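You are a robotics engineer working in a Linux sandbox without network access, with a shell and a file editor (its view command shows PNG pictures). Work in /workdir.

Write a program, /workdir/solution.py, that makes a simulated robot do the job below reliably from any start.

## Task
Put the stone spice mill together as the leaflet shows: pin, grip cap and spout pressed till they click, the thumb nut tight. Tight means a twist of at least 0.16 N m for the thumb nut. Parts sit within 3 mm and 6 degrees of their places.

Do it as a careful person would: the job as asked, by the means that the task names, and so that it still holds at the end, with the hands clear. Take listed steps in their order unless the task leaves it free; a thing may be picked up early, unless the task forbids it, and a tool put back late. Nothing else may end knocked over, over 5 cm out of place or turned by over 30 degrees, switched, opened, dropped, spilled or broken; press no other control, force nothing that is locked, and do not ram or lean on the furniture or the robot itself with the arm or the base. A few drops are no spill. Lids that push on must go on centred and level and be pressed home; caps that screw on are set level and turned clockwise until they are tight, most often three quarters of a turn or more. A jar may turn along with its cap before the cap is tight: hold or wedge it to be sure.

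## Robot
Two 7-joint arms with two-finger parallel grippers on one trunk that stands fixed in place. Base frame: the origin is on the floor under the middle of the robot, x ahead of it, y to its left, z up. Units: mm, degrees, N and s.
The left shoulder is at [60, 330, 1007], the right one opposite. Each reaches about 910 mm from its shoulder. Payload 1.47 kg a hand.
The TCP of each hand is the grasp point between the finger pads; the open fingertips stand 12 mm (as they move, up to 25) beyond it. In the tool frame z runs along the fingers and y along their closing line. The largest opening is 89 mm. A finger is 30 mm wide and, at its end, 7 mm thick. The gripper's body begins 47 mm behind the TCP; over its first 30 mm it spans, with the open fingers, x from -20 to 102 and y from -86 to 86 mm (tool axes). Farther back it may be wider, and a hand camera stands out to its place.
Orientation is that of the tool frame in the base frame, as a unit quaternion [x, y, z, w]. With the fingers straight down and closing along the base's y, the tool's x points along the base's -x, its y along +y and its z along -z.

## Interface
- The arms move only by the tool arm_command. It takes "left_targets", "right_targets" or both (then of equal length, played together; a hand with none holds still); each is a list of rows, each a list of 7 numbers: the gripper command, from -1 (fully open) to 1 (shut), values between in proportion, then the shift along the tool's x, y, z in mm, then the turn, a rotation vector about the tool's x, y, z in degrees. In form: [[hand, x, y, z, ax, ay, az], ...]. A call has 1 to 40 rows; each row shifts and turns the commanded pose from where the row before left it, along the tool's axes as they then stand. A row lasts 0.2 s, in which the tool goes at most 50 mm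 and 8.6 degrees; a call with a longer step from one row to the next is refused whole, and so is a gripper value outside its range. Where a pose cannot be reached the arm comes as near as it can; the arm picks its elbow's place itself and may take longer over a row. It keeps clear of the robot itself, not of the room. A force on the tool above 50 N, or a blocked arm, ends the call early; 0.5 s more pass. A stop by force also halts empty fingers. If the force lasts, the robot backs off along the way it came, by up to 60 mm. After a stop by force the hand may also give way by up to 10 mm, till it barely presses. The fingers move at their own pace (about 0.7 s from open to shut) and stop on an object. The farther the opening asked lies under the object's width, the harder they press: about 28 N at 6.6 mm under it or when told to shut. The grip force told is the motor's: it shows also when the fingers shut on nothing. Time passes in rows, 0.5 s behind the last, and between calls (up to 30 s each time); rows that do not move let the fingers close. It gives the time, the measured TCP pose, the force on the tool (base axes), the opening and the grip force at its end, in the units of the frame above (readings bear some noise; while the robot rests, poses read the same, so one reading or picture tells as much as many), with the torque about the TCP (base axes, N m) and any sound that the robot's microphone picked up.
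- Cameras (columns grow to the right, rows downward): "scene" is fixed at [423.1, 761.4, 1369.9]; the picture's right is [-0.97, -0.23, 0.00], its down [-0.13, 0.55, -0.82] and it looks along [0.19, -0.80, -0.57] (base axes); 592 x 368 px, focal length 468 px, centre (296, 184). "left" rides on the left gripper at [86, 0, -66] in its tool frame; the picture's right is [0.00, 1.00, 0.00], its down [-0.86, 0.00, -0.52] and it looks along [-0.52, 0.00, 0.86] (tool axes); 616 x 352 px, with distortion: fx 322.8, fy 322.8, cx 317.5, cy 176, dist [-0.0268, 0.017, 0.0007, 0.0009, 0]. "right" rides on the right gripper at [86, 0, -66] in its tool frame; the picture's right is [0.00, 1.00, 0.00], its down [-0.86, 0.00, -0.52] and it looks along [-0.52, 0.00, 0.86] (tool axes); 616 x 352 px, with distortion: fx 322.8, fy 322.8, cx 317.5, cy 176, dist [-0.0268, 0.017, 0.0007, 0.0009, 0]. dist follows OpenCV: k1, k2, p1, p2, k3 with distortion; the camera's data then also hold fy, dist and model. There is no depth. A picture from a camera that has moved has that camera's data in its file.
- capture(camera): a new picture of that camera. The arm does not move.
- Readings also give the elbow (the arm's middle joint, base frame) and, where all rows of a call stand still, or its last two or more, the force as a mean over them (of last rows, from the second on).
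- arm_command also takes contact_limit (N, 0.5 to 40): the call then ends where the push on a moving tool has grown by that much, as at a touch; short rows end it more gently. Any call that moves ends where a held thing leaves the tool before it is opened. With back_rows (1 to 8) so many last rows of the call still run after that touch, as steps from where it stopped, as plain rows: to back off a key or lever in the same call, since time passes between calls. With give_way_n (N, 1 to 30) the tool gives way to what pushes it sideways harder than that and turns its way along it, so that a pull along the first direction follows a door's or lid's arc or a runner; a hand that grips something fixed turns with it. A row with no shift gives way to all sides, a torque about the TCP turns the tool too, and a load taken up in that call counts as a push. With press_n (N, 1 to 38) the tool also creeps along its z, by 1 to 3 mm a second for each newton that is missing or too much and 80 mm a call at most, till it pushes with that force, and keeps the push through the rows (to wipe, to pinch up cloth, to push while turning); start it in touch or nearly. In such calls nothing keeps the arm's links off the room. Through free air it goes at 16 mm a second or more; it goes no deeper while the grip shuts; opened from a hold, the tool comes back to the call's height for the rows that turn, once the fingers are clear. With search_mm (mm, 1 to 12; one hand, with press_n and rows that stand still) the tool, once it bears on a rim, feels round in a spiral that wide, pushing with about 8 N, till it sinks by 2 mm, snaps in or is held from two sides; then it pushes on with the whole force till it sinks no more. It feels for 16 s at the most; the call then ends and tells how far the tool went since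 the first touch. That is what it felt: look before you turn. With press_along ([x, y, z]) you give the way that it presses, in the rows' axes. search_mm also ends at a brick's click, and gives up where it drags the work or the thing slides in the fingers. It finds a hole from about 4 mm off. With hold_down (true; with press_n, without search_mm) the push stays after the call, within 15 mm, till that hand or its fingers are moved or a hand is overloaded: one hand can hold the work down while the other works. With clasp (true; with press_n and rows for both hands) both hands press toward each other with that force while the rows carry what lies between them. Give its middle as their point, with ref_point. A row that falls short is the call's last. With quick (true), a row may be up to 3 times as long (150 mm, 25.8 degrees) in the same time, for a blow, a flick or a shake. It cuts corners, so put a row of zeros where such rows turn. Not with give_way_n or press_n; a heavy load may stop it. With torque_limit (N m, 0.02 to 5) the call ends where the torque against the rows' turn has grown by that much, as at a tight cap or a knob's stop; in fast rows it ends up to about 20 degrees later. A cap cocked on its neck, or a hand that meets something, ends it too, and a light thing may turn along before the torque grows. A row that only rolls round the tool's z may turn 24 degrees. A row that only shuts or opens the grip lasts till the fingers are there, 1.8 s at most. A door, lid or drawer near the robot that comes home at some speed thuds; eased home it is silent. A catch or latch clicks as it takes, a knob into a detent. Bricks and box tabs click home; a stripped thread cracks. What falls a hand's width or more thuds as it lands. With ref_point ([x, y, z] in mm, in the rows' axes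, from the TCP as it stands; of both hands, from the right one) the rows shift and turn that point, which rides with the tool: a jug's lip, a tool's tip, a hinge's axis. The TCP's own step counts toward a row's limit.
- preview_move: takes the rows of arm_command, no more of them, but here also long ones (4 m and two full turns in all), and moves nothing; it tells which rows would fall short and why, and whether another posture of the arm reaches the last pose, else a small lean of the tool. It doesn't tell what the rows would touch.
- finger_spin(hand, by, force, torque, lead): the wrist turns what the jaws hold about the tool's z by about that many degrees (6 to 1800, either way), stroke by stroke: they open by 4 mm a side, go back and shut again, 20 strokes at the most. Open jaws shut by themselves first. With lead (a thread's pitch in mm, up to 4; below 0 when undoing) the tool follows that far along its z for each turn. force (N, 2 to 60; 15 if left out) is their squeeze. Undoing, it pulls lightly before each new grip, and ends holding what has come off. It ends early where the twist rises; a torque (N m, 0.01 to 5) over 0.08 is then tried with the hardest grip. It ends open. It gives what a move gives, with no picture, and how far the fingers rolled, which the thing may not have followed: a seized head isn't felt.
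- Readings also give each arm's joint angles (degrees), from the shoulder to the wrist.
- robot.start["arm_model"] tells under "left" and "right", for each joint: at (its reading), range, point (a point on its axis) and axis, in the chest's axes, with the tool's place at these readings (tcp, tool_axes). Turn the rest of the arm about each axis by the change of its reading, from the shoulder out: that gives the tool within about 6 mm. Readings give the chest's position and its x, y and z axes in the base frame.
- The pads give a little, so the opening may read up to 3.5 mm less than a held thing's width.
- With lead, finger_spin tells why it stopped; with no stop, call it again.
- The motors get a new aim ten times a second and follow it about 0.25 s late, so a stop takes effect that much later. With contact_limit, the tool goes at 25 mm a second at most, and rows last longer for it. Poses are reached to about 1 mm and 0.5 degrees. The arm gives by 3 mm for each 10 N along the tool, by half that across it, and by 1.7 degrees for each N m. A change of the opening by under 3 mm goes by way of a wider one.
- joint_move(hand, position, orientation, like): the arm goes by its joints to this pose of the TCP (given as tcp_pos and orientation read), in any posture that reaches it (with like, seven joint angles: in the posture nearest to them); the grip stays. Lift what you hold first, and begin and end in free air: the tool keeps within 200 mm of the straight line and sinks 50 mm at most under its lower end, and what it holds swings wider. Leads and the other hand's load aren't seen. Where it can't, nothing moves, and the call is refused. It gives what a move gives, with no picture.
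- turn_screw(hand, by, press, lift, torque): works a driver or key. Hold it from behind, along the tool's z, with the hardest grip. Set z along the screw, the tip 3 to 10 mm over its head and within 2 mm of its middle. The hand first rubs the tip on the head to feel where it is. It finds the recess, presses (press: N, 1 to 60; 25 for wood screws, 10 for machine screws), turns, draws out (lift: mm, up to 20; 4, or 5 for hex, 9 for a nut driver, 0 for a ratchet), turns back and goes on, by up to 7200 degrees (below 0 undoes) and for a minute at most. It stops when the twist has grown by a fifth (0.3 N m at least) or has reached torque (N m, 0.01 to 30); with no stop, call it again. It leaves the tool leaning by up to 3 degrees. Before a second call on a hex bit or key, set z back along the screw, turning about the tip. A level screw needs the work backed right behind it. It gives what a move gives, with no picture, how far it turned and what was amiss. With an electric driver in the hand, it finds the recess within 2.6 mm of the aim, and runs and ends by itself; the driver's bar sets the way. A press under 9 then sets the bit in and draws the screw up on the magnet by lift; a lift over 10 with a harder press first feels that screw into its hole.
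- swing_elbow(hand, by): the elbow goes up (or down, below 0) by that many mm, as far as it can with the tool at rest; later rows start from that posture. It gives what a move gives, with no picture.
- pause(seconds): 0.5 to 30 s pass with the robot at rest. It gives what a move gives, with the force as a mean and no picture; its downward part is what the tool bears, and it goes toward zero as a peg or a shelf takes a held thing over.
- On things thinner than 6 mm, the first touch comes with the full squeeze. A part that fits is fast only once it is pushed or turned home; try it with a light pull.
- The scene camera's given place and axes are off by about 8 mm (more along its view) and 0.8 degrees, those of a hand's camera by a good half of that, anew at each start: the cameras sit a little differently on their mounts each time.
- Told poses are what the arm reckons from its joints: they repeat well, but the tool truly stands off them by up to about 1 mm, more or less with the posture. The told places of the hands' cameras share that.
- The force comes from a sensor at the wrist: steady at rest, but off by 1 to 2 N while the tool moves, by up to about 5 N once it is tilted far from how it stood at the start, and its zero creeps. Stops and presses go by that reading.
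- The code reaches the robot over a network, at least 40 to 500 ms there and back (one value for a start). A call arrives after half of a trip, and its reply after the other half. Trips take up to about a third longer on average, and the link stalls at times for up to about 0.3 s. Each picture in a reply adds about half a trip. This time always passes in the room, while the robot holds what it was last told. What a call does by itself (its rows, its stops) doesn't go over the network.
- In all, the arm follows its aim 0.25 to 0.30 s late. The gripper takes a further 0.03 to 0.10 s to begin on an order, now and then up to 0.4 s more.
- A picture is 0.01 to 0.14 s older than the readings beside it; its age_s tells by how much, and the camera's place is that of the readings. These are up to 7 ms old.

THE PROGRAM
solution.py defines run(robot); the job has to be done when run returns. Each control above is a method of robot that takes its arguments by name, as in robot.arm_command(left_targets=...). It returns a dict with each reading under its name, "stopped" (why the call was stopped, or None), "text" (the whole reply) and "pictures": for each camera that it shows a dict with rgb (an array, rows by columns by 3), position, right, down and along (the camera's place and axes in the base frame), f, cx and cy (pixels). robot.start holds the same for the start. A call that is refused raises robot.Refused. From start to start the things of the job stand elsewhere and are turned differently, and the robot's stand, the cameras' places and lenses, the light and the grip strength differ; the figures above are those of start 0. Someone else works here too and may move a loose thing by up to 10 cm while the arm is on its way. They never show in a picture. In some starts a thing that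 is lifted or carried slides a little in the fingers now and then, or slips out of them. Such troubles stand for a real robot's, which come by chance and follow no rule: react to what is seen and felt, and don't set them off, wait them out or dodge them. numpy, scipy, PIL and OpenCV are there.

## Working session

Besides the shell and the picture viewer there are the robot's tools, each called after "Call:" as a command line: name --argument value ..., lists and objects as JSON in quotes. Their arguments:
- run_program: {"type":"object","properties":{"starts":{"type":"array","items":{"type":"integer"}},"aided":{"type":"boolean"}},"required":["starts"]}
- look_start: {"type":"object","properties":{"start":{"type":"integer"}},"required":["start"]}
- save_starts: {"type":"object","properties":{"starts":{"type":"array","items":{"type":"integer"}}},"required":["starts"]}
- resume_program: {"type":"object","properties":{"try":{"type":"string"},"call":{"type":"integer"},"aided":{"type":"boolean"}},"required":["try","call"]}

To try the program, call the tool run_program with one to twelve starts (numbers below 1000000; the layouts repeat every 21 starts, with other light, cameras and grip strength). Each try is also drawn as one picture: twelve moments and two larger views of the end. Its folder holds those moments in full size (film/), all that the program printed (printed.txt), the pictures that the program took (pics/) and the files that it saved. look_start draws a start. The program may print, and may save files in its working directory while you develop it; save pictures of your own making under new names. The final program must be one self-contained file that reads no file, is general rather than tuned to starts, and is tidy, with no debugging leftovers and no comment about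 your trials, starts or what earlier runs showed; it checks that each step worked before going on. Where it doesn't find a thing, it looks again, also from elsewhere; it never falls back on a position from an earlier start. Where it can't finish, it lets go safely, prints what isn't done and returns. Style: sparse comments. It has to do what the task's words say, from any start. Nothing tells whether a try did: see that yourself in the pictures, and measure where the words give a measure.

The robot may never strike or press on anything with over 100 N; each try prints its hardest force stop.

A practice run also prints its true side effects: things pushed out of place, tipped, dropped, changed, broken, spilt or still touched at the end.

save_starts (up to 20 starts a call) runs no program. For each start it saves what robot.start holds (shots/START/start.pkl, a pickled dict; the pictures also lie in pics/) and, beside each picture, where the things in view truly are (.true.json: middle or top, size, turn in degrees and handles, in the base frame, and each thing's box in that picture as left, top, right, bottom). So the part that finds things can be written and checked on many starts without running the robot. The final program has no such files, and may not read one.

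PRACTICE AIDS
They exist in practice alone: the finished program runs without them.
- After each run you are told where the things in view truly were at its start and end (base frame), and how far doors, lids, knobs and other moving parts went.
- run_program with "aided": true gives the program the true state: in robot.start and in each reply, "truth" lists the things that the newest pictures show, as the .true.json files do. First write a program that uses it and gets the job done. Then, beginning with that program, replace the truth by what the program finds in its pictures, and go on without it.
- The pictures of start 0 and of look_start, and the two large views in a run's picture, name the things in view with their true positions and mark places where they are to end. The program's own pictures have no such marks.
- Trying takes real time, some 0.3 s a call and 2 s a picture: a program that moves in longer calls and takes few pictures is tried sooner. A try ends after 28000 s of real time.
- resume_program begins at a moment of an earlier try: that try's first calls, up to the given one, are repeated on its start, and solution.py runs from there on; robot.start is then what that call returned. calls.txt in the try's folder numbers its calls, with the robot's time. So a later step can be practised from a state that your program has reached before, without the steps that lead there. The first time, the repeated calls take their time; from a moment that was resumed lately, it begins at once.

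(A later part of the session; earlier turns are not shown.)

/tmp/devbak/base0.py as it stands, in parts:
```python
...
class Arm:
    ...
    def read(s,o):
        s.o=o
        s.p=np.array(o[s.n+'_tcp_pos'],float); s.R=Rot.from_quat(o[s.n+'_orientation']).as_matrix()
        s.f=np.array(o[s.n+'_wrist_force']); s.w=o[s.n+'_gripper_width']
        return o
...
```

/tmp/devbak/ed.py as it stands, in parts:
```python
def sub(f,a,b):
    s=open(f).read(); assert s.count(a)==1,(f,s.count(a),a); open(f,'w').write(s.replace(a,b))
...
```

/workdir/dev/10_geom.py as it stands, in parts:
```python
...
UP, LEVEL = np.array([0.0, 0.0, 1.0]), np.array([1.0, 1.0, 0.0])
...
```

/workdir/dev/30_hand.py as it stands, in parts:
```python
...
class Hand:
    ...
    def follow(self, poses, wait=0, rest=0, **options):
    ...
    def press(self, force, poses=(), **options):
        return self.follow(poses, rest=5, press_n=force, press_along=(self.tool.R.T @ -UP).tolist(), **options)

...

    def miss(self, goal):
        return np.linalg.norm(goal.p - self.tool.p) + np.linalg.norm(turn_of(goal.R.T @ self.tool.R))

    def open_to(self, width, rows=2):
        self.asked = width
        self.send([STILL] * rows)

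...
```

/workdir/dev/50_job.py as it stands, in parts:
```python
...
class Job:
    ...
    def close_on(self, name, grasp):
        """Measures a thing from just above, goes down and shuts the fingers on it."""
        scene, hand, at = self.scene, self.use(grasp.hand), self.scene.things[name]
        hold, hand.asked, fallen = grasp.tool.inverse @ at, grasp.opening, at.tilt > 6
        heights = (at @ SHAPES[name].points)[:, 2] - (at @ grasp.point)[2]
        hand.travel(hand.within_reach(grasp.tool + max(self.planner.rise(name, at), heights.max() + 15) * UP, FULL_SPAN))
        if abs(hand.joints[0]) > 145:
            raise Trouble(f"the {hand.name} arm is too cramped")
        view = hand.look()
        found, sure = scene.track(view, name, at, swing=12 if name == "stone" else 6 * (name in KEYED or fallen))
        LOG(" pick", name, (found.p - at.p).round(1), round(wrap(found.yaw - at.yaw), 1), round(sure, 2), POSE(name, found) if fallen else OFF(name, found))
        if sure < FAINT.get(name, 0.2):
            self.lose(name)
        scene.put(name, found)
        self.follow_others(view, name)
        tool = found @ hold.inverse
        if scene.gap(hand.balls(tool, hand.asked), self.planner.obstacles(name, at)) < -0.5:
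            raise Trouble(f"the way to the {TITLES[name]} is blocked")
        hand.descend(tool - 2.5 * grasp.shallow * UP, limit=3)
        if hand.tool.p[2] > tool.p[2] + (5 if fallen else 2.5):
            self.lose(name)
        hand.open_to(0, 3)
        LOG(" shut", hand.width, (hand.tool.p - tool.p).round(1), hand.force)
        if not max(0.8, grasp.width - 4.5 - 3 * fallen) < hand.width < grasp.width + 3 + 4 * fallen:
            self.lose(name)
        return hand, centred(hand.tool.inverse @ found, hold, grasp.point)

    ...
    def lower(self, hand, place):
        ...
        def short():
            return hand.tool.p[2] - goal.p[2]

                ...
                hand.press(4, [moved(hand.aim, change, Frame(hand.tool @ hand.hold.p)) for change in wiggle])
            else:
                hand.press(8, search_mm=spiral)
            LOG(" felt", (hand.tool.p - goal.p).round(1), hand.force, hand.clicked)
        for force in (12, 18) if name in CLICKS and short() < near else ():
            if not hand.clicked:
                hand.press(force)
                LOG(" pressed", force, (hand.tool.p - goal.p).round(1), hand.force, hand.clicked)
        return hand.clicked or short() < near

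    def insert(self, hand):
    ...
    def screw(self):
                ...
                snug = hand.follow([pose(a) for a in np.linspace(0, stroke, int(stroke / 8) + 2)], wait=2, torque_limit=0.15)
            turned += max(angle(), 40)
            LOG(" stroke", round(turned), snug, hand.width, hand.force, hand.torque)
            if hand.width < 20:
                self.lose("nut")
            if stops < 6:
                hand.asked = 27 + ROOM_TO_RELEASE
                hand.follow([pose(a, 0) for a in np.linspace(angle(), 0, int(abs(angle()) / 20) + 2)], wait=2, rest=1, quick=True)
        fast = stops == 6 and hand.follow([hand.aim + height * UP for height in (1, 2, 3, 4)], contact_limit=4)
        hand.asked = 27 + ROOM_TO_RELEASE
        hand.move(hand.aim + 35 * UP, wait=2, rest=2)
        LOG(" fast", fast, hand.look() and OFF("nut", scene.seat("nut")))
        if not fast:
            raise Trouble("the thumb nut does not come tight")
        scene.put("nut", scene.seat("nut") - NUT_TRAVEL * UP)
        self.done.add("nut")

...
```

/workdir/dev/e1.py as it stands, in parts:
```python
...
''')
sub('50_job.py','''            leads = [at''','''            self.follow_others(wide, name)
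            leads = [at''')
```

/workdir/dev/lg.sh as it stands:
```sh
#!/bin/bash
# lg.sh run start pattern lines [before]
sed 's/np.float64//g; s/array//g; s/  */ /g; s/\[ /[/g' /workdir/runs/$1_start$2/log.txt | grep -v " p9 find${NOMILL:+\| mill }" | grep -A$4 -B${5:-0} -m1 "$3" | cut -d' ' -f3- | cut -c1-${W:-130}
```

```bash
cd /workdir/runs; grep -A3 " down nut" 019*/log.txt 02*/log.txt | grep -B1 " felt" | cut -c1-110 | head -50; grep -B3 -A2 "heard: pop" 027_start73/trace.txt | cut -c1-260; sed 's/np.float64//g' 018_start7/log.txt | grep -n "nut\|steel\|bar" | sed -n 1,30p | cut -c1-150
```

```text
019_start36/log.txt:262s #92 p29  down nut [ 0.6 -0.5  3.7] [-0.3  0.  -0.6] False
019_start36/log.txt-267s #93 p29  felt [-0.6 -0.   1.1] [ 0.5 -0.6 -0.2] False
--
020_start44/log.txt:253s #88 p28  down nut [0.9 0.7 5. ] [ 0.2  0.  -0.5] False
020_start44/log.txt-258s #89 p28  felt [-0.1 -0.4  1. ] [1.3 0.9 0.6] False
--
022_start65/log.txt:512s #193 p62  down nut [-0.1  0.2  3.2] [-0.6  0.3 -0.6] False
022_start65/log.txt-530s #194 p62  felt [-1.2  1.  -0.4] [1.  1.9 7.2] False
--
023_start73/log.txt:324s #106 p33  down nut [ 0.8 -0.1  4.5] [ 0.1 -0.5 -0.9] False
023_start73/log.txt-332s #107 p33  felt [ 0.6 -0.7  1.3] [1.3 0.6 0.4] False
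--
023_start76/log.txt:294s #100 p31  down nut [0.2 0.4 2.9] [-0.1 -0.1 -0.5] False
023_start76/log.txt-312s #101 p31  felt [-0.5 -0.2 -0.3] [2.4 3.2 7.5] False
--
023_start78/log.txt:335s #130 p41  down nut [ 0.4 -0.4  5.9] [-0.4  0.3  0.6] False
023_start78/log.txt-346s #131 p41  felt [ 5.2 10.2 -0.7] [-0.5  0.7  0.5] False
--
023_start83/log.txt:293s #98 p32  down nut [0.1 0.2 2.7] [ 0.2 -0.1 -1.2] False
023_start83/log.txt-298s #99 p32  felt [ 0.1  0.1 -1.2] [ 1.8  0.4 -0.1] False
--
026_start86/log.txt:266s #89 p28  down nut [0.7 0.1 3.3] [-1.   0.1 -0.9] False
026_start86/log.txt-272s #90 p28  felt [-1.3 -1.3  0.3] [0.  0.7 0.4] False
--
027_start73/log.txt:325s #106 p33  down nut [ 0.5 -0.1  3.6] [0.5 0.3 0.4] False
027_start73/log.txt-342s #107 p33  felt [-0.  -0.5  3.3] [9.9 8.4 4.2] False
027_start73/log.txt-359s #108 p33  felt [1.4 0.1 2.9] [2.3 6.5 4.3] False
027_start73/log.txt-368s #109 p33  felt [1.7 0.6 2.8] [-0.3 -0.8  0.9] False
--
027_start73/log.txt:374s #113 p34  down nut [ 0.6  0.7 23.7] [ 0.  -0.3 -1.4] False
027_start73/log.txt-393s #114 p34  felt [-1.2  1.8  1.5] [ 2.9 -3.5  7.8] False
--
027_start97/log.txt:327s #119 p35  down nut [0.1 0.1 2.9] [-0.4 -0.1 -0.9] False
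027_start97/log.txt-334s #120 p35  felt [-0.8 -0.2 -0.1] [-0.2 -0.2  0.6] False
##  felt [1.4 0.1 2.9] [2.3 6.5 4.3] False
#109 368.0 r n5 {'press_n': 8, 'search_mm': 4} p[632.4  47.9 917.1] hd35 ln26 miss1.5 F[-0.3 -0.8  0.9] T[-0.06  0.03 -0.02] w26.9 g28.2 q[47, 29, -16, 96, 15, 30, -11] ['the right tool went since the first touch: [0.3, 0.5, -0.1]', 'stopped in row 5 (right ha
##  felt [1.7 0.6 2.8] [-0.3 -0.8  0.9] False
#110 369.9 r n5 {} p[632.3  48.2 941.9] hd35 ln26 miss0.8 F[-0.1 -0.3 -1.1] T[ 0.05 -0.01  0.  ] w26.9 g27.8 q[47, 28, -16, 95, 14, 33, -10] ['heard: pop']
#111 371.7 r n4 {} p[631.2  47.6 941.9] hd34 ln28 miss1.1 F[-0.4 -0.3 -0.9] T[-0.04  0.03 -0.01] w26.9 g27.6 q[48, 26, -16, 98, 14, 29, -10] []
##  held nut [-0.  -0.  -0.1] 0.39 0.39 true[-1.2 -0.9 -2. ] tilt2 xy[-0.5 -0.4] 0.50
18:145s #48 p20 find bar 0.63 [583.6 146.2 730.7] true d[-0.6 -0.2 -0.6] tilt0
21:145s #48 p20 find nut 0.56 [497.5  32.5 730.7] true d[-1.5 -0.5 -0.1] tilt0
24:145s #48 p20 find steel 1.07 [ 535.  -130.1  743.7] true d[-1.   0.1 -0.6] tilt0
26:145s #48 p20 survey 730.7 {'base': 1.8, 'stone': 1.0, 'rest': 2.1, 'cup': 1.0, 'sieve': 1.2, 'spout': 1.1, 'bar': 0.9, 'grip': 1.7, 'cap': 1.0, 'nu
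138:844s #259 p93 plan bar 11.2 bar (('left', 0, 35, 0), 72) None False
139:850s #262 p94  pick bar [-0.5  0.8  0. ] -0.2 0.73 true[-0.  -1.  -0.7] yaw-0.7
141:860s #267 p95  held bar [-0.1 -0.  -2.7] 0.54 0.41 true[-0.3 -0.6 -0.9] yaw-0.4 xy[-0.6  0.1] 0.59
142:862s #269 p96  held bar [-0.   0.   0.2] 0.62 0.6 true[-0.2 -0.7  2.6] yaw-0.4 xy[-0.  0.] 0.62
145:868s #270 p96  down bar [-0.7  0.1 -2.2] [-0.2  0.9 -1.5] False
147:870s #272 p97  placed bar [-0.2  0.1 -0.4] 0.79 true[-1.5 -1.1  0.3] yaw-0.5
148:870s #272 p97 plan steel 5.5 steel (('right', 0, 28, 0), -4) None False
149:883s #276 p98  pick steel [ 0.5 -0.9  0. ] 0.0 0.58 true[-1.5  1.  -0.7]
151:892s #280 p98 DROP steel 5 19 [ 533. -132.  180.]
152:892s #280 p98 TROUBLE steel test drop 
154:905s #285 p100 glimpse steel 0.41 [423.1 -22.2 751.7] 0 true d[ 117.9 -122.8  -11.6] tilt157
155:914s #289 p102 checked steel 0.35 (array([420.8, -16.8, 751.7]), 0, 'true d[ 120.2 -128.2  -11.6] tilt157')
156:934s #292 p103 glimpse steel 0.43 [ 541.3 -145.9  743.7] 0 true d[-0.3  0.9 -3.6] tilt157
157:943s #296 p105 checked steel 0.37 (array([421.2, -19.3, 751.7]), 0, 'true d[ 119.8 -125.7  -11.6] tilt157')
158:959s #299 p106 glimpse steel 0.47 [ 536.  -135.3  743.7] 0 true d[ 5.  -9.7 -3.6] tilt157
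159:969s #303 p108 checked steel 0.39 (array([420.4, -18.1, 751.7]), 0, 'true d[ 120.6 -126.9  -11.6] tilt157')
160:987s #306 p109 glimpse steel 0.48 [ 544.9 -147.1  743.7] 0 true d[-3.9  2.1 -3.6] tilt157
161:996s #310 p111 checked steel 0.43 (array([422.1, -12.5, 751.7]), 0, 'true d[ 118.9 -132.5  -11.6] tilt157')
162:996s #310 p111 plan steel 18.0 steel (('left', 1, 14, 0), -17) None False
163:1016s #313 p112  pick steel [-2.1 -8.   0. ] 0.0 0.39 true[ 120.9 -124.5  -17.7] tilt157
165:1021s #315 p112 TROUBLE steel the steel washer is not where it should be 
167:1035s #320 p114 glimpse steel 0.3 [383.9 -38.  730.7] 0 true d[ 157.1 -107.     9.4] tilt157
168:1046s #324 p116 checked steel 0.28 (array([384.5, -31.6, 728.9]), 28, 'true d[ 155.7 -113.7   11.5] tilt157')
169:1064s #326 p117 glimpse steel 0.47 [ 538.  -134.6  743.7] 0 true d[  3.  -10.4  -3.6] tilt157
170:1074s #330 p119 checked steel 0.38 (array([ 542.3, -144.5,  736.7]), 0, 'true d[-1.3 -0.5  3.4] tilt157')
171:1086s #332 p120 glimpse steel 0.52 [ 542.1 -146.   736.7] 0 true d[-1.1  1.   3.4] tilt157
```

```bash
cd /workdir; cat > solution.py <<'E'
import numpy as np
from scipy.spatial.transform import Rotation
def run(robot):
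    r=robot.start
    n=min(('left','right'),key=lambda n:r[n+'_tcp_pos'][2])
    R=Rotation.from_quat(r[n+'_orientation']).as_matrix(); up=R.T@[0,0,1]
    def show(t,r): print(t,r[n+'_tcp_pos'],r[n+'_wrist_force'],r['stopped'],[l[:80] for l in r['text'].split('\n') if 'heard' in l])
    show('start',r)
    def rows(k,d): return {n+'_targets':[[1.0,*map(float,up*d),0,0,0]]*k}
    show('tug',robot.arm_command(**rows(4,1),contact_limit=4))
    show('still',robot.arm_command(**rows(2,0)))
    show('press',robot.arm_command(**rows(5,0),press_n=8,press_along=(-up).tolist()))
    show('tug',robot.arm_command(**rows(4,1),contact_limit=4))
    show('still',robot.arm_command(**rows(2,0)))
    show('tug',robot.arm_command(**rows(4,1),contact_limit=4))
    show('still',robot.arm_command(**rows(2,0)))
E
ls runs | tail -3
```

```text
027_start97
027_start98
027_start99
```

Call:
resume_program --try "027_start73" --call 106 --aided true

```text
start 73: the program ran to its end; ended at 336 s after 7 calls; force stops 0; side effects: chakki nut is still touched; picture: runs/028_start73/film.png
truly, at the start (base frame, mm): spice mill base middle [690.0, 7.0, 782.0], turned -90.0 degrees; top millstone middle [738.0, 234.0, 778.0], turned -63.0 degrees; brass spacer middle [817.0, 36.0, 738.0], turned 120.0 degrees; drive bar middle [558.0, 292.0, 740.0], turned -114.0 degrees; steel washer middle [628.0, -250.0, 745.0], turned -98.0 degrees; leather washer middle [563.0, -241.0, 745.0], turned -98.0 degrees; mill grip middle [599.0, 194.0, 757.0], turned -164.0 degrees; flour cup middle [798.0, -236.0, 748.0], turned 80.0 degrees; flour sieve middle [531.0, -75.0, 740.0], turned 6.0 degrees; pivot pin middle [697.0, -260.0, 773.0], turned 172.0 degrees; thumb nut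 middle [808.0, -171.0, 739.0], turned 6.0 degrees; grip cap middle [552.0, 167.0, 739.0], turned -90.0 degrees; flour spout middle [712.0, -164.0, 739.0], turned -53.0 degrees; kulfi stick middle [556.0, 414.0, 798.0], turned -90.0 degrees; kulfi stick middle [556.0, 450.0, 798.0], turned -90.0 degrees; kulfi stick middle [556.0, 486.0, 798.0], turned -90.0 degrees
truly, at the end (base frame, mm): spice mill base middle [641.0, 14.0, 782.0], turned -76.0 degrees; top millstone middle [633.0, 48.0, 882.0], turned -76.0 degrees; brass spacer middle [632.0, 48.0, 842.0], turned 133.0 degrees; drive bar middle [633.0, 47.0, 860.0], turned -76.0 degrees; steel washer middle [632.0, 48.0, 872.0], turned -125.0 degrees; leather washer middle [563.0, -241.0, 745.0], turned -98.0 degrees; mill grip middle [599.0, 194.0, 757.0], turned -164.0 degrees; flour cup middle [798.0, -236.0, 748.0], turned 80.0 degrees; flour sieve middle [615.0, -172.0, 740.0], turned -9.0 degrees; pivot pin middle [632.0, 48.0, 850.0], turned -151.0 degrees; thumb nut middle [632.0, 48.0, 892.0], turned 50.0 degrees; grip cap middle [552.0, 167.0, 739.0], turned -90.0 degrees; flour spout middle [712.0, -164.0, 739.0], turned -53.0 degrees; kulfi stick middle [556.0, 414.0, 798.0], turned -90.0 degrees; kulfi stick middle [556.0, 450.0, 798.0], turned -90.0 degrees; kulfi stick middle [556.0, 486.0, 798.0], turned -90.0 degrees
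start [631.2, 47.2, 917.9] [0.5, 0.3, 0.4] stopped in row 13 (right hand): the force on the tool changed by as much as was asked; the commanded pose now lies on the row's line, as far along as the tool got []
tug [631.2, 47.3, 917.9] [0.3, 0.3, -0.4] stopped in row 4 (right hand): the force on the tool changed by as much as was asked; the commanded pose now lies on the row's line, as far along as the tool got []
still [631.2, 47.2, 917.9] [0.3, 0.4, -0.3] None []
press [631.2, 47.3, 917.9] [-1.8, -1.9, 7.9] None []
tug [631.2, 47.3, 917.9] [0.0, 0.2, 0.6] stopped in row 3 (right hand): the force on the tool changed by as much as was asked; the commanded pose now lies on the row's line, as far along as the tool got []
still [631.2, 47.3, 918.0] [-0.1, 0.4, 0.3] None []
tug [631.2, 47.5, 918.1] [-0.1, 0.4, -0.5] stopped in row 4 (right hand): the force on the tool changed by as much as was asked; the commanded pose now lies on the row's line, as far along as the tool got []
still [631.2, 47.3, 918.0] [0.1, 0.2, -0.1] None []
```

Call:
resume_program --try "020_start44" --call 88 --aided true

```text
start 44: the program ran to its end; ended at 263 s after 7 calls; force stops 0; side effects: chakki nut is still touched; picture: runs/029_start44/film.png
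truly, at the start (base frame, mm): spice mill base middle [696.0, 65.0, 782.0], turned -92.0 degrees; top millstone middle [761.0, 287.0, 778.0], turned -73.0 degrees; brass spacer middle [600.0, 222.0, 738.0], turned 70.0 degrees; drive bar middle [603.0, 296.0, 740.0], turned 2.0 degrees; steel washer middle [721.0, -222.0, 745.0], turned -90.0 degrees; leather washer middle [656.0, -222.0, 745.0], turned -90.0 degrees; mill grip middle [625.0, 358.0, 757.0], turned 128.0 degrees; flour cup middle [569.0, -117.0, 748.0], turned 43.0 degrees; flour sieve middle [683.0, -116.0, 740.0], turned -96.0 degrees; pivot pin middle [791.0, -223.0, 773.0], turned 180.0 degrees; thumb nut middle [768.0, -114.0, 739.0], turned 97.0 degrees; grip cap middle [546.0, 157.0, 739.0], turned -33.0 degrees; flour spout middle [546.0, -10.0, 739.0], turned -20.0 degrees; kulfi stick middle [556.0, 464.0, 798.0], turned -90.0 degrees; kulfi stick middle [556.0, 500.0, 798.0], turned -90.0 degrees; kulfi stick middle [556.0, 536.0, 798.0], turned -90.0 degrees
truly, at the end (base frame, mm): spice mill base middle [696.0, 65.0, 782.0], turned -92.0 degrees; top millstone middle [697.0, 100.0, 882.0], turned -92.0 degrees; brass spacer middle [697.0, 101.0, 842.0], turned 92.0 degrees; drive bar middle [697.0, 101.0, 860.0], turned 88.0 degrees; steel washer middle [697.0, 101.0, 872.0], turned 66.0 degrees; leather washer middle [656.0, -222.0, 745.0], turned -90.0 degrees; mill grip middle [625.0, 358.0, 757.0], turned 128.0 degrees; flour cup middle [569.0, -117.0, 748.0], turned 43.0 degrees; flour sieve middle [683.0, -116.0, 740.0], turned -96.0 degrees; pivot pin middle [697.0, 100.0, 850.0], turned -156.0 degrees; thumb nut middle [697.0, 100.0, 892.0], turned 105.0 degrees; grip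 cap middle [546.0, 157.0, 739.0], turned -33.0 degrees; flour spout middle [546.0, -10.0, 739.0], turned -20.0 degrees; spice mill leaflet middle [930.0, -17.0, 863.0], turned -90.0 degrees; kulfi stick middle [556.0, 464.0, 798.0], turned -90.0 degrees; kulfi stick middle [556.0, 500.0, 798.0], turned -90.0 degrees
start [696.6, 100.2, 919.3] [0.2, 0.0, -0.5] stopped in row 14 (right hand): the force on the tool changed by as much as was asked; the commanded pose now lies on the row's line, as far along as the tool got []
tug [696.2, 99.8, 923.0] [0.1, 0.1, -0.6] None []
still [696.3, 99.8, 923.9] [0.3, 0.0, -0.7] None []
press [696.0, 99.6, 915.0] [-2.6, -3.1, 6.4] None []
tug [696.1, 99.6, 915.0] [-0.8, -1.8, 2.7] None []
still [696.1, 99.6, 915.0] [-0.8, -1.8, 2.8] None []
tug [696.0, 99.6, 915.1] [0.9, -1.6, -2.8] None []
still [696.1, 99.7, 915.1] [0.6, -2.4, -4.3] None []
```

```bash
cd /workdir/dev; NOMILL=1 W=150 ./lg.sh 023 78 "down nut" 10 3; cd ../runs; grep -h " felt" 019*/log.txt 02[0-7]*/log.txt | sed 's/.*felt//; s/\[/ /g; s/\]/ /g' | awk '{d=sqrt($1*$1+$2*$2); if (d>4.5) print d,$3}' | sort -n | tr '\n' ';'
```

```text
p40 pick nut [2.2 -1.3 0. ] 0.0 0.39 true[-1.6 0.9 -6.9] tilt43
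p40 shut 29.3 [-0.1 -0.8 -0.4] [-0.6 0.6 0.1]
p41 held nut [0. 0. -0.9] 0.33 0.3 true[-1.3 1.5 -8.3] tilt43 xy[0.5 -0.2] 0.34
p41 down nut [0.4 -0.4 5.9] [-0.4 0.3 0.6] False
p41 felt [5.2 10.2 -0.7] [-0.5 0.7 0.5] False
p42 placed nut [-0. -0. 1.8] 0.03 true[-8.7 43.4 -21.6] tilt180
p42 TROUBLE nut the thumb nut is not where it should be 
p44 glimpse nut [([687., 132., 869.])]
p46 checked nut 0.25 [685.8 131.5 877.2] 180 true d[-0.8 -0.5 0.2] tilt180 wide 44
p48 checked nut 0.31 [686.2 132.2 877.2] 180 true d[-1.2 -1.2 0.2] tilt180 wide 44
p49 glimpse nut []
p50 glimpse nut []
p51 glimpse nut []
p52 glimpse nut [([686., 137., 869.])]
4.63249 -1.5;4.73814 4.6;4.83322 -4.6;4.993 -1.8;5.18652 -3.3;5.84123 -2.1;11.449 -0.7;
```

```bash
cd /workdir/dev; cat ed.py; mkdir -p old/v27; cp [0-9][0-9]_*.py old/v27/; python3 - <<'E'
exec(open('ed.py').read())
sub('30_hand.py','''    def miss(self, goal):''','''    def tug(self):
        """Pulls lightly, the second time from where any push has eased off; tells whether what is held is fast."""
        before = self.tool.p[2]
        for _ in range(2):
            self.follow([self.aim + height * UP for height in range(1, 6)], contact_limit=4)
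        return self.tool.p[2] < before + 2.5

    def miss(self, goal):''')
sub('50_job.py','''        return hand.clicked or short() < near
''','''        return hand.clicked or short() < near or name == "nut" and hand.tug()
''')
sub('50_job.py','''        fast = stops == 6 and hand.follow([hand.aim + height * UP for height in (1, 2, 3, 4)], contact_limit=4)
''','''        fast = stops == 6 and hand.tug()
        if stops < 6:
            # A nut that turns on and on may be turning the pin with it; a push seats both.
            hand.open_to(0, 4)
            hand.press(18)
''')
sub('50_job.py','''        if abs(hand.joints[0]) > 145:''','''        if abs(hand.joints[0]) > 145 or hand.joints[5] < -70:''')
E
grep -h "^#" ../runs/02[0-7]*/trace.txt | grep -v "^##" | sed 's/.* q\[//; s/\].*//' | awk -F, '{if ($6<-40) print int($6/10)*10}' | sort -n | uniq -c; grep -c "q\[[^]]*, -[6-9][0-9], -\?[0-9]*\]" ../runs/02[0-7]*/trace.txt | grep -v ":0"
```

```text
def sub(f,a,b):
    s=open(f).read(); assert s.count(a)==1,(f,s.count(a),a); open(f,'w').write(s.replace(a,b))
def between(f,a,b,new):
    s=open(f).read(); assert s.count(a)==1,(f,s.count(a),a); i=s.index(a); j=s.index(b,i+1) if b else len(s); open(f,'w').write(s[:i]+new+s[j:])
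     34 -90
      4 -80
      1 -70
      4 -60
      2 -40
../runs/023_start78/trace.txt:23
../runs/024_start78/trace.txt:3
../runs/025_start78/trace.txt:9
../runs/027_start97/trace.txt:8
```

```bash
cd /workdir/dev; cat final.sh; ./final.sh /tmp/final.py; wc /tmp/final.py; cat 10_geom.py
```

```text
#!/bin/bash
cd /workdir/dev; cat [0-9][0-9]_*.py | grep -vE '^\s*(LOG|TRACE|NOTE|SAVE)\(' > ${1:-../solution.py}; python3 -m py_compile ${1:-../solution.py}
  2067  13671 107424 /tmp/final.py
"""Assembles the stone spice mill in the order of its leaflet."""
import re
from collections import Counter, namedtuple
from contextlib import suppress
from functools import cached_property, lru_cache
from itertools import combinations, product
from operator import itemgetter

import cv2
import numpy as np
from scipy.spatial.transform import Rotation

UP, LEVEL = np.array([0.0, 0.0, 1.0]), np.array([1.0, 1.0, 0.0])
FULL_OPEN = 89.0
EASY_SPAN, FULL_SPAN = 638.0, 645.0
STILL = [0.0] * 6
first = itemgetter(0)

# Solids are upright prisms: x, y, half length, half width, corner radius (below 0: a thin ring), top.
# Each thing's origin is the middle of its foot; the mill's is on its pivot, x toward the spout.
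SOLIDS = {
    "base": [(35, 0, 125, 90, 0, 17.5), (0, 0, 0, 0, 86, 82), (0, 0, 0, 0, -84.2, 100), (0, 0, 0, 0, 62, 104), (118, 0, 0, 0, 31, 22.5)],
    "rest": [(0, 0, 95, 20, 0, 6), (-75, 0, 20, 20, 0, 26), (-5, 0, 6, 20, 0, 13), (60, 0, 6, 20, 0, 13)],
    "pin": [(0, 0, 0, 0, 5, 76)],
    "spacer": [(0, 0, 0, 0, 10, 16)],
    "stone": [(0, 0, 0, 0, 60, 26.5), (0, -45, 0, 0, 4, 97)],
    "bar": [(0, 0, 30, 7.3, 0, 20)],
    "steel": [(0, 0, 0, 0, 13, 4)],
    "nut": [(0, 0, 0, 0, 13.5, 19)],
    "leather": [(0, 0, 0, 0, 13, 5)],
    "grip": [(0, 0, 0, 0, 11, 55)],
    "cap": [(0, 0, 0, 0, 11, 19)],
    "cup": [(0, 0, 0, 0, 26, 36)],
    "sieve": [(0, 0, 0, 0, 28, 21)],
    "spout": [(0, 0, 24.5, 19, 0, 18)],
    "leaflet": [(0, 12.5 * k, 210, 8, 0, 22 * k + 14) for k in range(13)],
}

# The leaflet's steps: what a part goes on, its place there, and how far it goes down to that place.
SEATS = {
    "pin": ("base", (0, 0, 82), 22), "spacer": ("base", (0, 0, 104), 54), "stone": ("base", (0, 0, 104), 54),
    "bar": ("base", (0, 0, 120), 38), "steel": ("base", (0, 0, 140), 18), "nut": ("base", (0, 0, 152), 6),
    "leather": ("stone", (0, -45, 26.4), 71), "grip": ("stone", (0, -45, 31.2), 66), "cap": ("stone", (0, -45, 87), 10),
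    "cup": ("base", (118, 0, 18), 5), "sieve": ("cup", (0, 0, 29.2), 7), "spout": ("base", (90, 0, 82), 18),
}
ON_REST = {"pin": (-75, 0, 5), "steel": (-5, 0, 13), "leather": (60, 0, 13)}
KEYED = {"base": 360, "rest": 360, "stone": 360, "bar": 180, "spout": 360}
TITLES = {
    "pin": "pivot pin", "spacer": "brass spacer", "stone": "top stone", "bar": "drive bar", "steel": "steel washer",
    "nut": "thumb nut", "leather": "leather washer", "grip": "mill grip", "cap": "grip cap", "cup": "flour cup",
    "sieve": "flour sieve", "spout": "flour spout", "base": "mill", "rest": "parts rest", "leaflet": "leaflet",
}

# Ways to hold a part: its width, the place of the fingertips on it, the headings allowed, and a penalty.
ANY, LENGTHWISE = None, (0, 180)
HOLDS = {
    "pin": [(10, (0, 0, 31), ANY, 0), (10, (0, 0, 45), ANY, 3)],
    "spacer": [(19.5, (0, 0, 3.5), ANY, 0), (19.5, (0, 0, 9), ANY, 8)],
    "stone": [(8, (0, -45, z), (off, off + 180), abs(off) / 5 + (z > 40)) for z in (38, 55) for off in (0, 8, -8, 15, -15)],
    "bar": [(14.5, (0, 0, 13), LENGTHWISE, 0), (60, (0, 0, 13), (90, 270), 4)],
    "steel": [(26, (0, 0, -2.5), ANY, 0), (26, (0, 0, 1.2), ANY, 8)],
    "nut": [(27, (0, 0, 5), ANY, 0), (27, (0, 0, 10), ANY, 8)],
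    "leather": [(26, (0, 0, -2.5), ANY, 0), (26, (0, 0, 1.2), ANY, 8)],
    "grip": [(22, (0, 0, 22), ANY, 0), (22, (0, 0, 42), ANY, 3)],
    "cap": [(22, (0, 0, 3.5), ANY, 0), (22, (0, 0, 8), ANY, 8)],
    "cup": [(52, (0, 0, 14), ANY, 0), (52, (0, 0, 22), ANY, 1), (52, (0, 0, 28), ANY, 4)],
    "sieve": [(56, (0, 0, 8), ANY, 0), (56, (0, 0, 13), ANY, 2)],
    "spout": [(38, (x, 0, z), LENGTHWISE, (x - 8) / 4 + (z > 4)) for x in (8, 13, 18, 22) for z in (4, 9)],
}


def unit(v):
    v = np.asarray(v, float)
    return v / np.linalg.norm(v, axis=-1, keepdims=True)


def wrap(angle, period=360):
    return (angle + period / 2) % period - period / 2


def spin(degrees):
    c, s = np.cos(np.radians(degrees)), np.sin(np.radians(degrees))
    return np.array([[c, -s, 0], [s, c, 0], [0, 0, 1]])


def turn(vector):
    return cv2.Rodrigues(np.radians(np.asarray(vector, float)))[0]


def turn_of(matrix):
    return Rotation.from_matrix(matrix).as_rotvec(degrees=True)


def attitude(heading, lean):
    """Fingers down, leaning toward the heading, with the camera ahead of them."""
    c, s = np.cos(np.radians(lean)), np.sin(np.radians(lean))
    return spin(heading) @ np.array([[c, 0, s], [0, -1, 0], [s, 0, -c]])


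class Frame:
    def __init__(self, p=(0, 0, 0), R=np.eye(3)):
        self.p, self.R = np.array(p, float), R

    def __matmul__(self, other):
        if isinstance(other, Frame):
            return Frame(self.R @ other.p + self.p, self.R @ other.R)
        return np.asarray(other, float) @ self.R.T + self.p

    def __add__(self, shift):
        return Frame(self.p + shift, self.R)

    def __sub__(self, shift):
        return Frame(self.p - shift, self.R)

    @property
    def inverse(self):
        return Frame(-self.R.T @ self.p, self.R.T)

    @property
    def yaw(self):
        return np.degrees(np.arctan2(self.R[1, 0], self.R[0, 0]))

    @property
    def heading(self):
        return np.degrees(np.arctan2(self.R[0, 1], -self.R[1, 1]))

    @property
    def tilt(self):
        return float(np.degrees(np.arccos(np.clip(self.R[2, 2], -1, 1))))


def fingertip(width):
    return np.sqrt(54.7 ** 2 - (width / 2 - 9.5) ** 2) - 30


def hand_boxes(width):
    """One half of the hand in tool axes: x, y and z ranges, the room it needs, a sampling step."""
    y, tip = width / 2, fingertip(width)
    return [
        (-15.5, 15.5, y, y + 6.5, tip - 38.5, tip, 0, 4),
        (-8, 8, y + 6.5, y + 13, tip - 42, tip - 6, 0.5, 6),
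        (-14, 14, y + 2, y + 19, -48, tip - 38, 1.5, 7),
        (-8, 8, y + 17, y + 34, -70, tip - 48, 2, 8),
        (-8, 8, y + 32, y + 50, -80, tip - 57, 2, 9),
        (-28, 28, 0, 53, -80, -44, 3, 8),
        (-37, 37, 0, 53, -190, -80, 6, 16),
        (-58, -30, 0, 25, -117, -80, 4, 9),
        (74, 110, 0, 14, -98, -62, 5, 10),
    ]


@lru_cache(maxsize=None)
def hand_balls(width):
    balls = []
    for *ranges, room, step in hand_boxes(width):
        lo, hi = np.array(ranges[0::2]), np.array(ranges[1::2])
        axes = [np.linspace(a, b, int(np.ceil((b - a) / step)) + 1) for a, b in zip(lo, hi)]
        grid = np.stack(np.meshgrid(*axes), -1).reshape(-1, 3)
        grid = grid[(np.isclose(grid, lo) | np.isclose(grid, hi)).any(1)]
        if room == 0:
            grid[(abs(grid[:, 0]) > 15) & (grid[:, 2] > hi[2] - 1)] *= [0.93, 1, (hi[2] - 1.1) / hi[2]]
        balls += [np.c_[grid * [1, side, 1], np.full(len(grid), room)] for side in (1, -1)]
    return np.vstack(balls)


@lru_cache(maxsize=None)
def part_balls(name):
    rings = []
    for x, y, hx, hy, r, top in SOLIDS[name]:
        r, a = abs(r), np.radians(np.arange(5, 360, 10 if abs(r) > 20 else 30))
        corners = np.array([(hx, hy), (-hx, hy), (-hx, -hy), (hx, -hy)])
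        ring = r * np.c_[np.cos(a), np.sin(a)] if r else np.vstack([corners, *map(stations, corners, np.roll(corners, 1, 0), [10] * 4)])
        rings += [np.c_[ring + [x, y], np.full(len(ring), z), np.full(len(ring), 5)] for z in (-8, top)]
    return np.vstack(rings)


def wrist_of(tool, shoulder):
    """The wrist's middle, the point where it meets the tool's axis, and its joint's axis."""
    z = tool.R[:, 2]
    foot = tool.p - 247 * z
    out = unit((foot - shoulder) * LEVEL) + 0.3 * UP
    out = unit(out - z * (out @ z))
    return foot - 76 * out, foot, np.cross(z, out)


def arm_balls(tool, shoulder):
    wrist, foot, across = wrist_of(tool, shoulder)
    back = unit(shoulder - wrist)
    z = tool.R[:, 2]
    return np.array([[*(foot + 40 * z), 48], [*foot, 52], [*wrist, 72], [*(wrist + 50 * across), 66],
                     [*(wrist - 50 * across), 66], [*(wrist + 80 * back), 62], [*(wrist + 160 * back), 55]])


class World:
    """The things on the table, by name, and how far a hand stays from them."""

    def __init__(self, table_z):
        self.table_z = table_z
        self.things, self.carriers, self.last_seen = {}, {}, {}
        self.corners = None

    def inset(self, points):
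        """How far places lie inside the table's edge."""
        sides = (self.corners - np.roll(self.corners, 1, 0))[:2]
        offsets = (np.asarray(points)[..., :2] - self.corners.mean(0)) @ unit(sides).T
        return (np.linalg.norm(sides, axis=1) / 2 - np.abs(offsets)).min(-1)

    def riders(self, name):
        return [rider for part, carrier in self.carriers.items() if carrier == name for rider in (part, *self.riders(part))]

    def put(self, name, at):
        """Gives a thing a new frame; what sits on it moves along."""
        change = at @ self.things.get(name, at).inverse
        self.things.update({rider: change @ self.things[rider] for rider in self.riders(name)})
        self.things[name] = at

    def take(self, name):
        self.carriers.pop(name, None)
        self.last_seen[name] = self.things.pop(name).p

    def seat(self, name):
        carrier, place, _ = SEATS[name]
        if carrier not in self.things:
            return None
        at = self.things[carrier] @ Frame(place)
        if name == "bar" and "stone" in self.things:
            stone = self.things["stone"]
            return Frame(at.p + np.clip(stone.p - at.p, -0.4, 0.4) * LEVEL, stone.R)
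        return at

    def solids_of(self, name):
        """A thing's prisms: x, y, yaw, half length, half width, corner radius, top."""
        at = self.things[name]
        if at.tilt > 6 and name not in ("leaflet", "stone"):
            points = at @ SHAPES[name].points
            (x, y), (length, width), yaw = cv2.minAreaRect(points[:, :2].astype(np.float32))
            return [(x, y, np.radians(yaw), length / 2, width / 2, 1, points[:, 2].max() + 1)]
        at = Frame(at.p, spin(at.yaw)) if name == "leaflet" else at
        return [(*(at @ [x, y, top / 2])[:2], np.radians(at.yaw), hx, hy, r, (at @ [x, y, top])[2])
                for x, y, hx, hy, r, top in SOLIDS[name]]

    def sides(self):
        """The table's edges that face away from the robot: their middles, outward directions and lengths."""
        for a, b in () if self.corners is None else zip(self.corners, np.roll(self.corners, 1, 0)):
            out = unit((a + b) / 2 - self.corners.mean(0))
            if out @ (a + b) > 0:
                yield (a + b) / 2, out, np.linalg.norm(a - b)

    def solids(self, skip=()):
        """The prisms of the things, and of the room beyond the table, where unknown things may stand."""
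        known = [solid for name in self.things if name not in skip for solid in self.solids_of(name)]
        beyond = [(*middle + (margin + 150) * out, np.arctan2(out[1], out[0]), 150, length / 2, 0, self.table_z + height)
                  for middle, out, length in self.sides() for margin, height in ((42, 35), (58, 140))]
        return np.array(known + beyond, float).reshape(-1, 7)

    def room(self, solids):
        """Places all over the table, and how far each lies from the solids."""
        axes = [np.arange(a, b, 10) for a, b in zip(self.corners.min(0), self.corners.max(0))]
        grid = np.stack(np.meshgrid(*axes, self.table_z), -1).reshape(-1, 3)
        return grid, np.min([outside(grid, solid) for solid in solids], 0)

    def lifting_spots(self, name, here, goal):
        """Where a part is best raised on its way: well inside the table's edge, over free ground, and not far round."""
        grid, room = self.room(self.solids())
        room -= SHAPES[name].high[0]
        way = sum(np.linalg.norm((grid - end)[:, :2], axis=1) for end in (here, goal))
        cost = 0.35 * way - np.minimum(self.inset(grid), 150) - np.minimum(room, 35)
        return spread(grid[room > 12], cost[room > 12], 40)[:16]

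    def gap(self, balls, solids):
        floor = balls[:, 2] - balls[:, 3]
        least = floor.min() - self.table_z
        solids = solids[solids[:, 6] + 25 > floor.min()]
        if not len(solids):
            return least
        balls = balls[floor < solids[:, 6].max() + 25]
        middle = (balls[:, :2].max(0) + balls[:, :2].min(0)) / 2
        span = (np.hypot(*(balls[:, :2] - middle).T) + balls[:, 3]).max() + 25
        near = np.hypot(*(solids[:, :2] - middle).T) < span + np.hypot(solids[:, 3], solids[:, 4]) + abs(solids[:, 5])
        for solid in solids[near]:
            side, over = outside(balls, solid), balls[:, 2] - solid[6]
            apart = np.where((side > 0) & (over > 0), np.hypot(side, over), np.maximum(side, over))
            least = min(least, (apart - balls[:, 3]).min())
        return least


def outside(points, solid):
    """The level distance of points from a prism's side."""
    x, y, yaw, hx, hy, r, _ = solid
    dx, dy, c, s = points[:, 0] - x, points[:, 1] - y, np.cos(yaw), np.sin(yaw)
    u, v = np.abs(c * dx + s * dy) - hx, np.abs(c * dy - s * dx) - hy
    apart = np.hypot(np.maximum(u, 0), np.maximum(v, 0)) + np.minimum(np.maximum(u, v), 0) - abs(r)
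    return apart if r >= 0 else abs(apart) - 1.8


def spread(places, costs, apart):
    """The places, the cheapest first, without those that lie near a cheaper one."""
    places, kept = places[np.argsort(costs)], []
    while len(places):
        kept.append(places[0])
        places = places[np.linalg.norm(places - places[0], axis=1) > apart]
    return kept


def carried(frame, balls):
    return np.c_[frame @ balls[:, :3], balls[:, 3]]


def grasp_at(point, width, heading, lean, shallow=False):
    """The tool's pose whose pads cover the upright line through a point, and reach down to that point."""
    R = attitude(heading, lean)
    corner = R @ [-12, 0, fingertip(width) - 3.5] - 3.5 * UP
    ahead = np.interp(lean, [0, 5, 10, 20, 45], [12, 3, 1.5, 1, 1] if shallow else [12, 11, 7, 4, 2])
    if lean < 0:
        corner, ahead = corner + 24 * R[:, 0], -np.interp(-lean, [0, 5, 10, 20, 45], [12, 11, 7, 4, 2])
    return Frame(point - ahead * spin(heading)[:, 0] - corner, R)


def centred(hold, planned, point):
    """A part's frame in the tool once the pads have squared it and pushed it to their middle."""
    R = turn(np.degrees(np.cross(hold.R @ planned.R[1], [0, 1, 0]))) @ hold.R
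    return Frame((hold @ point) * [1, 0, 1] - R @ point, R)
```

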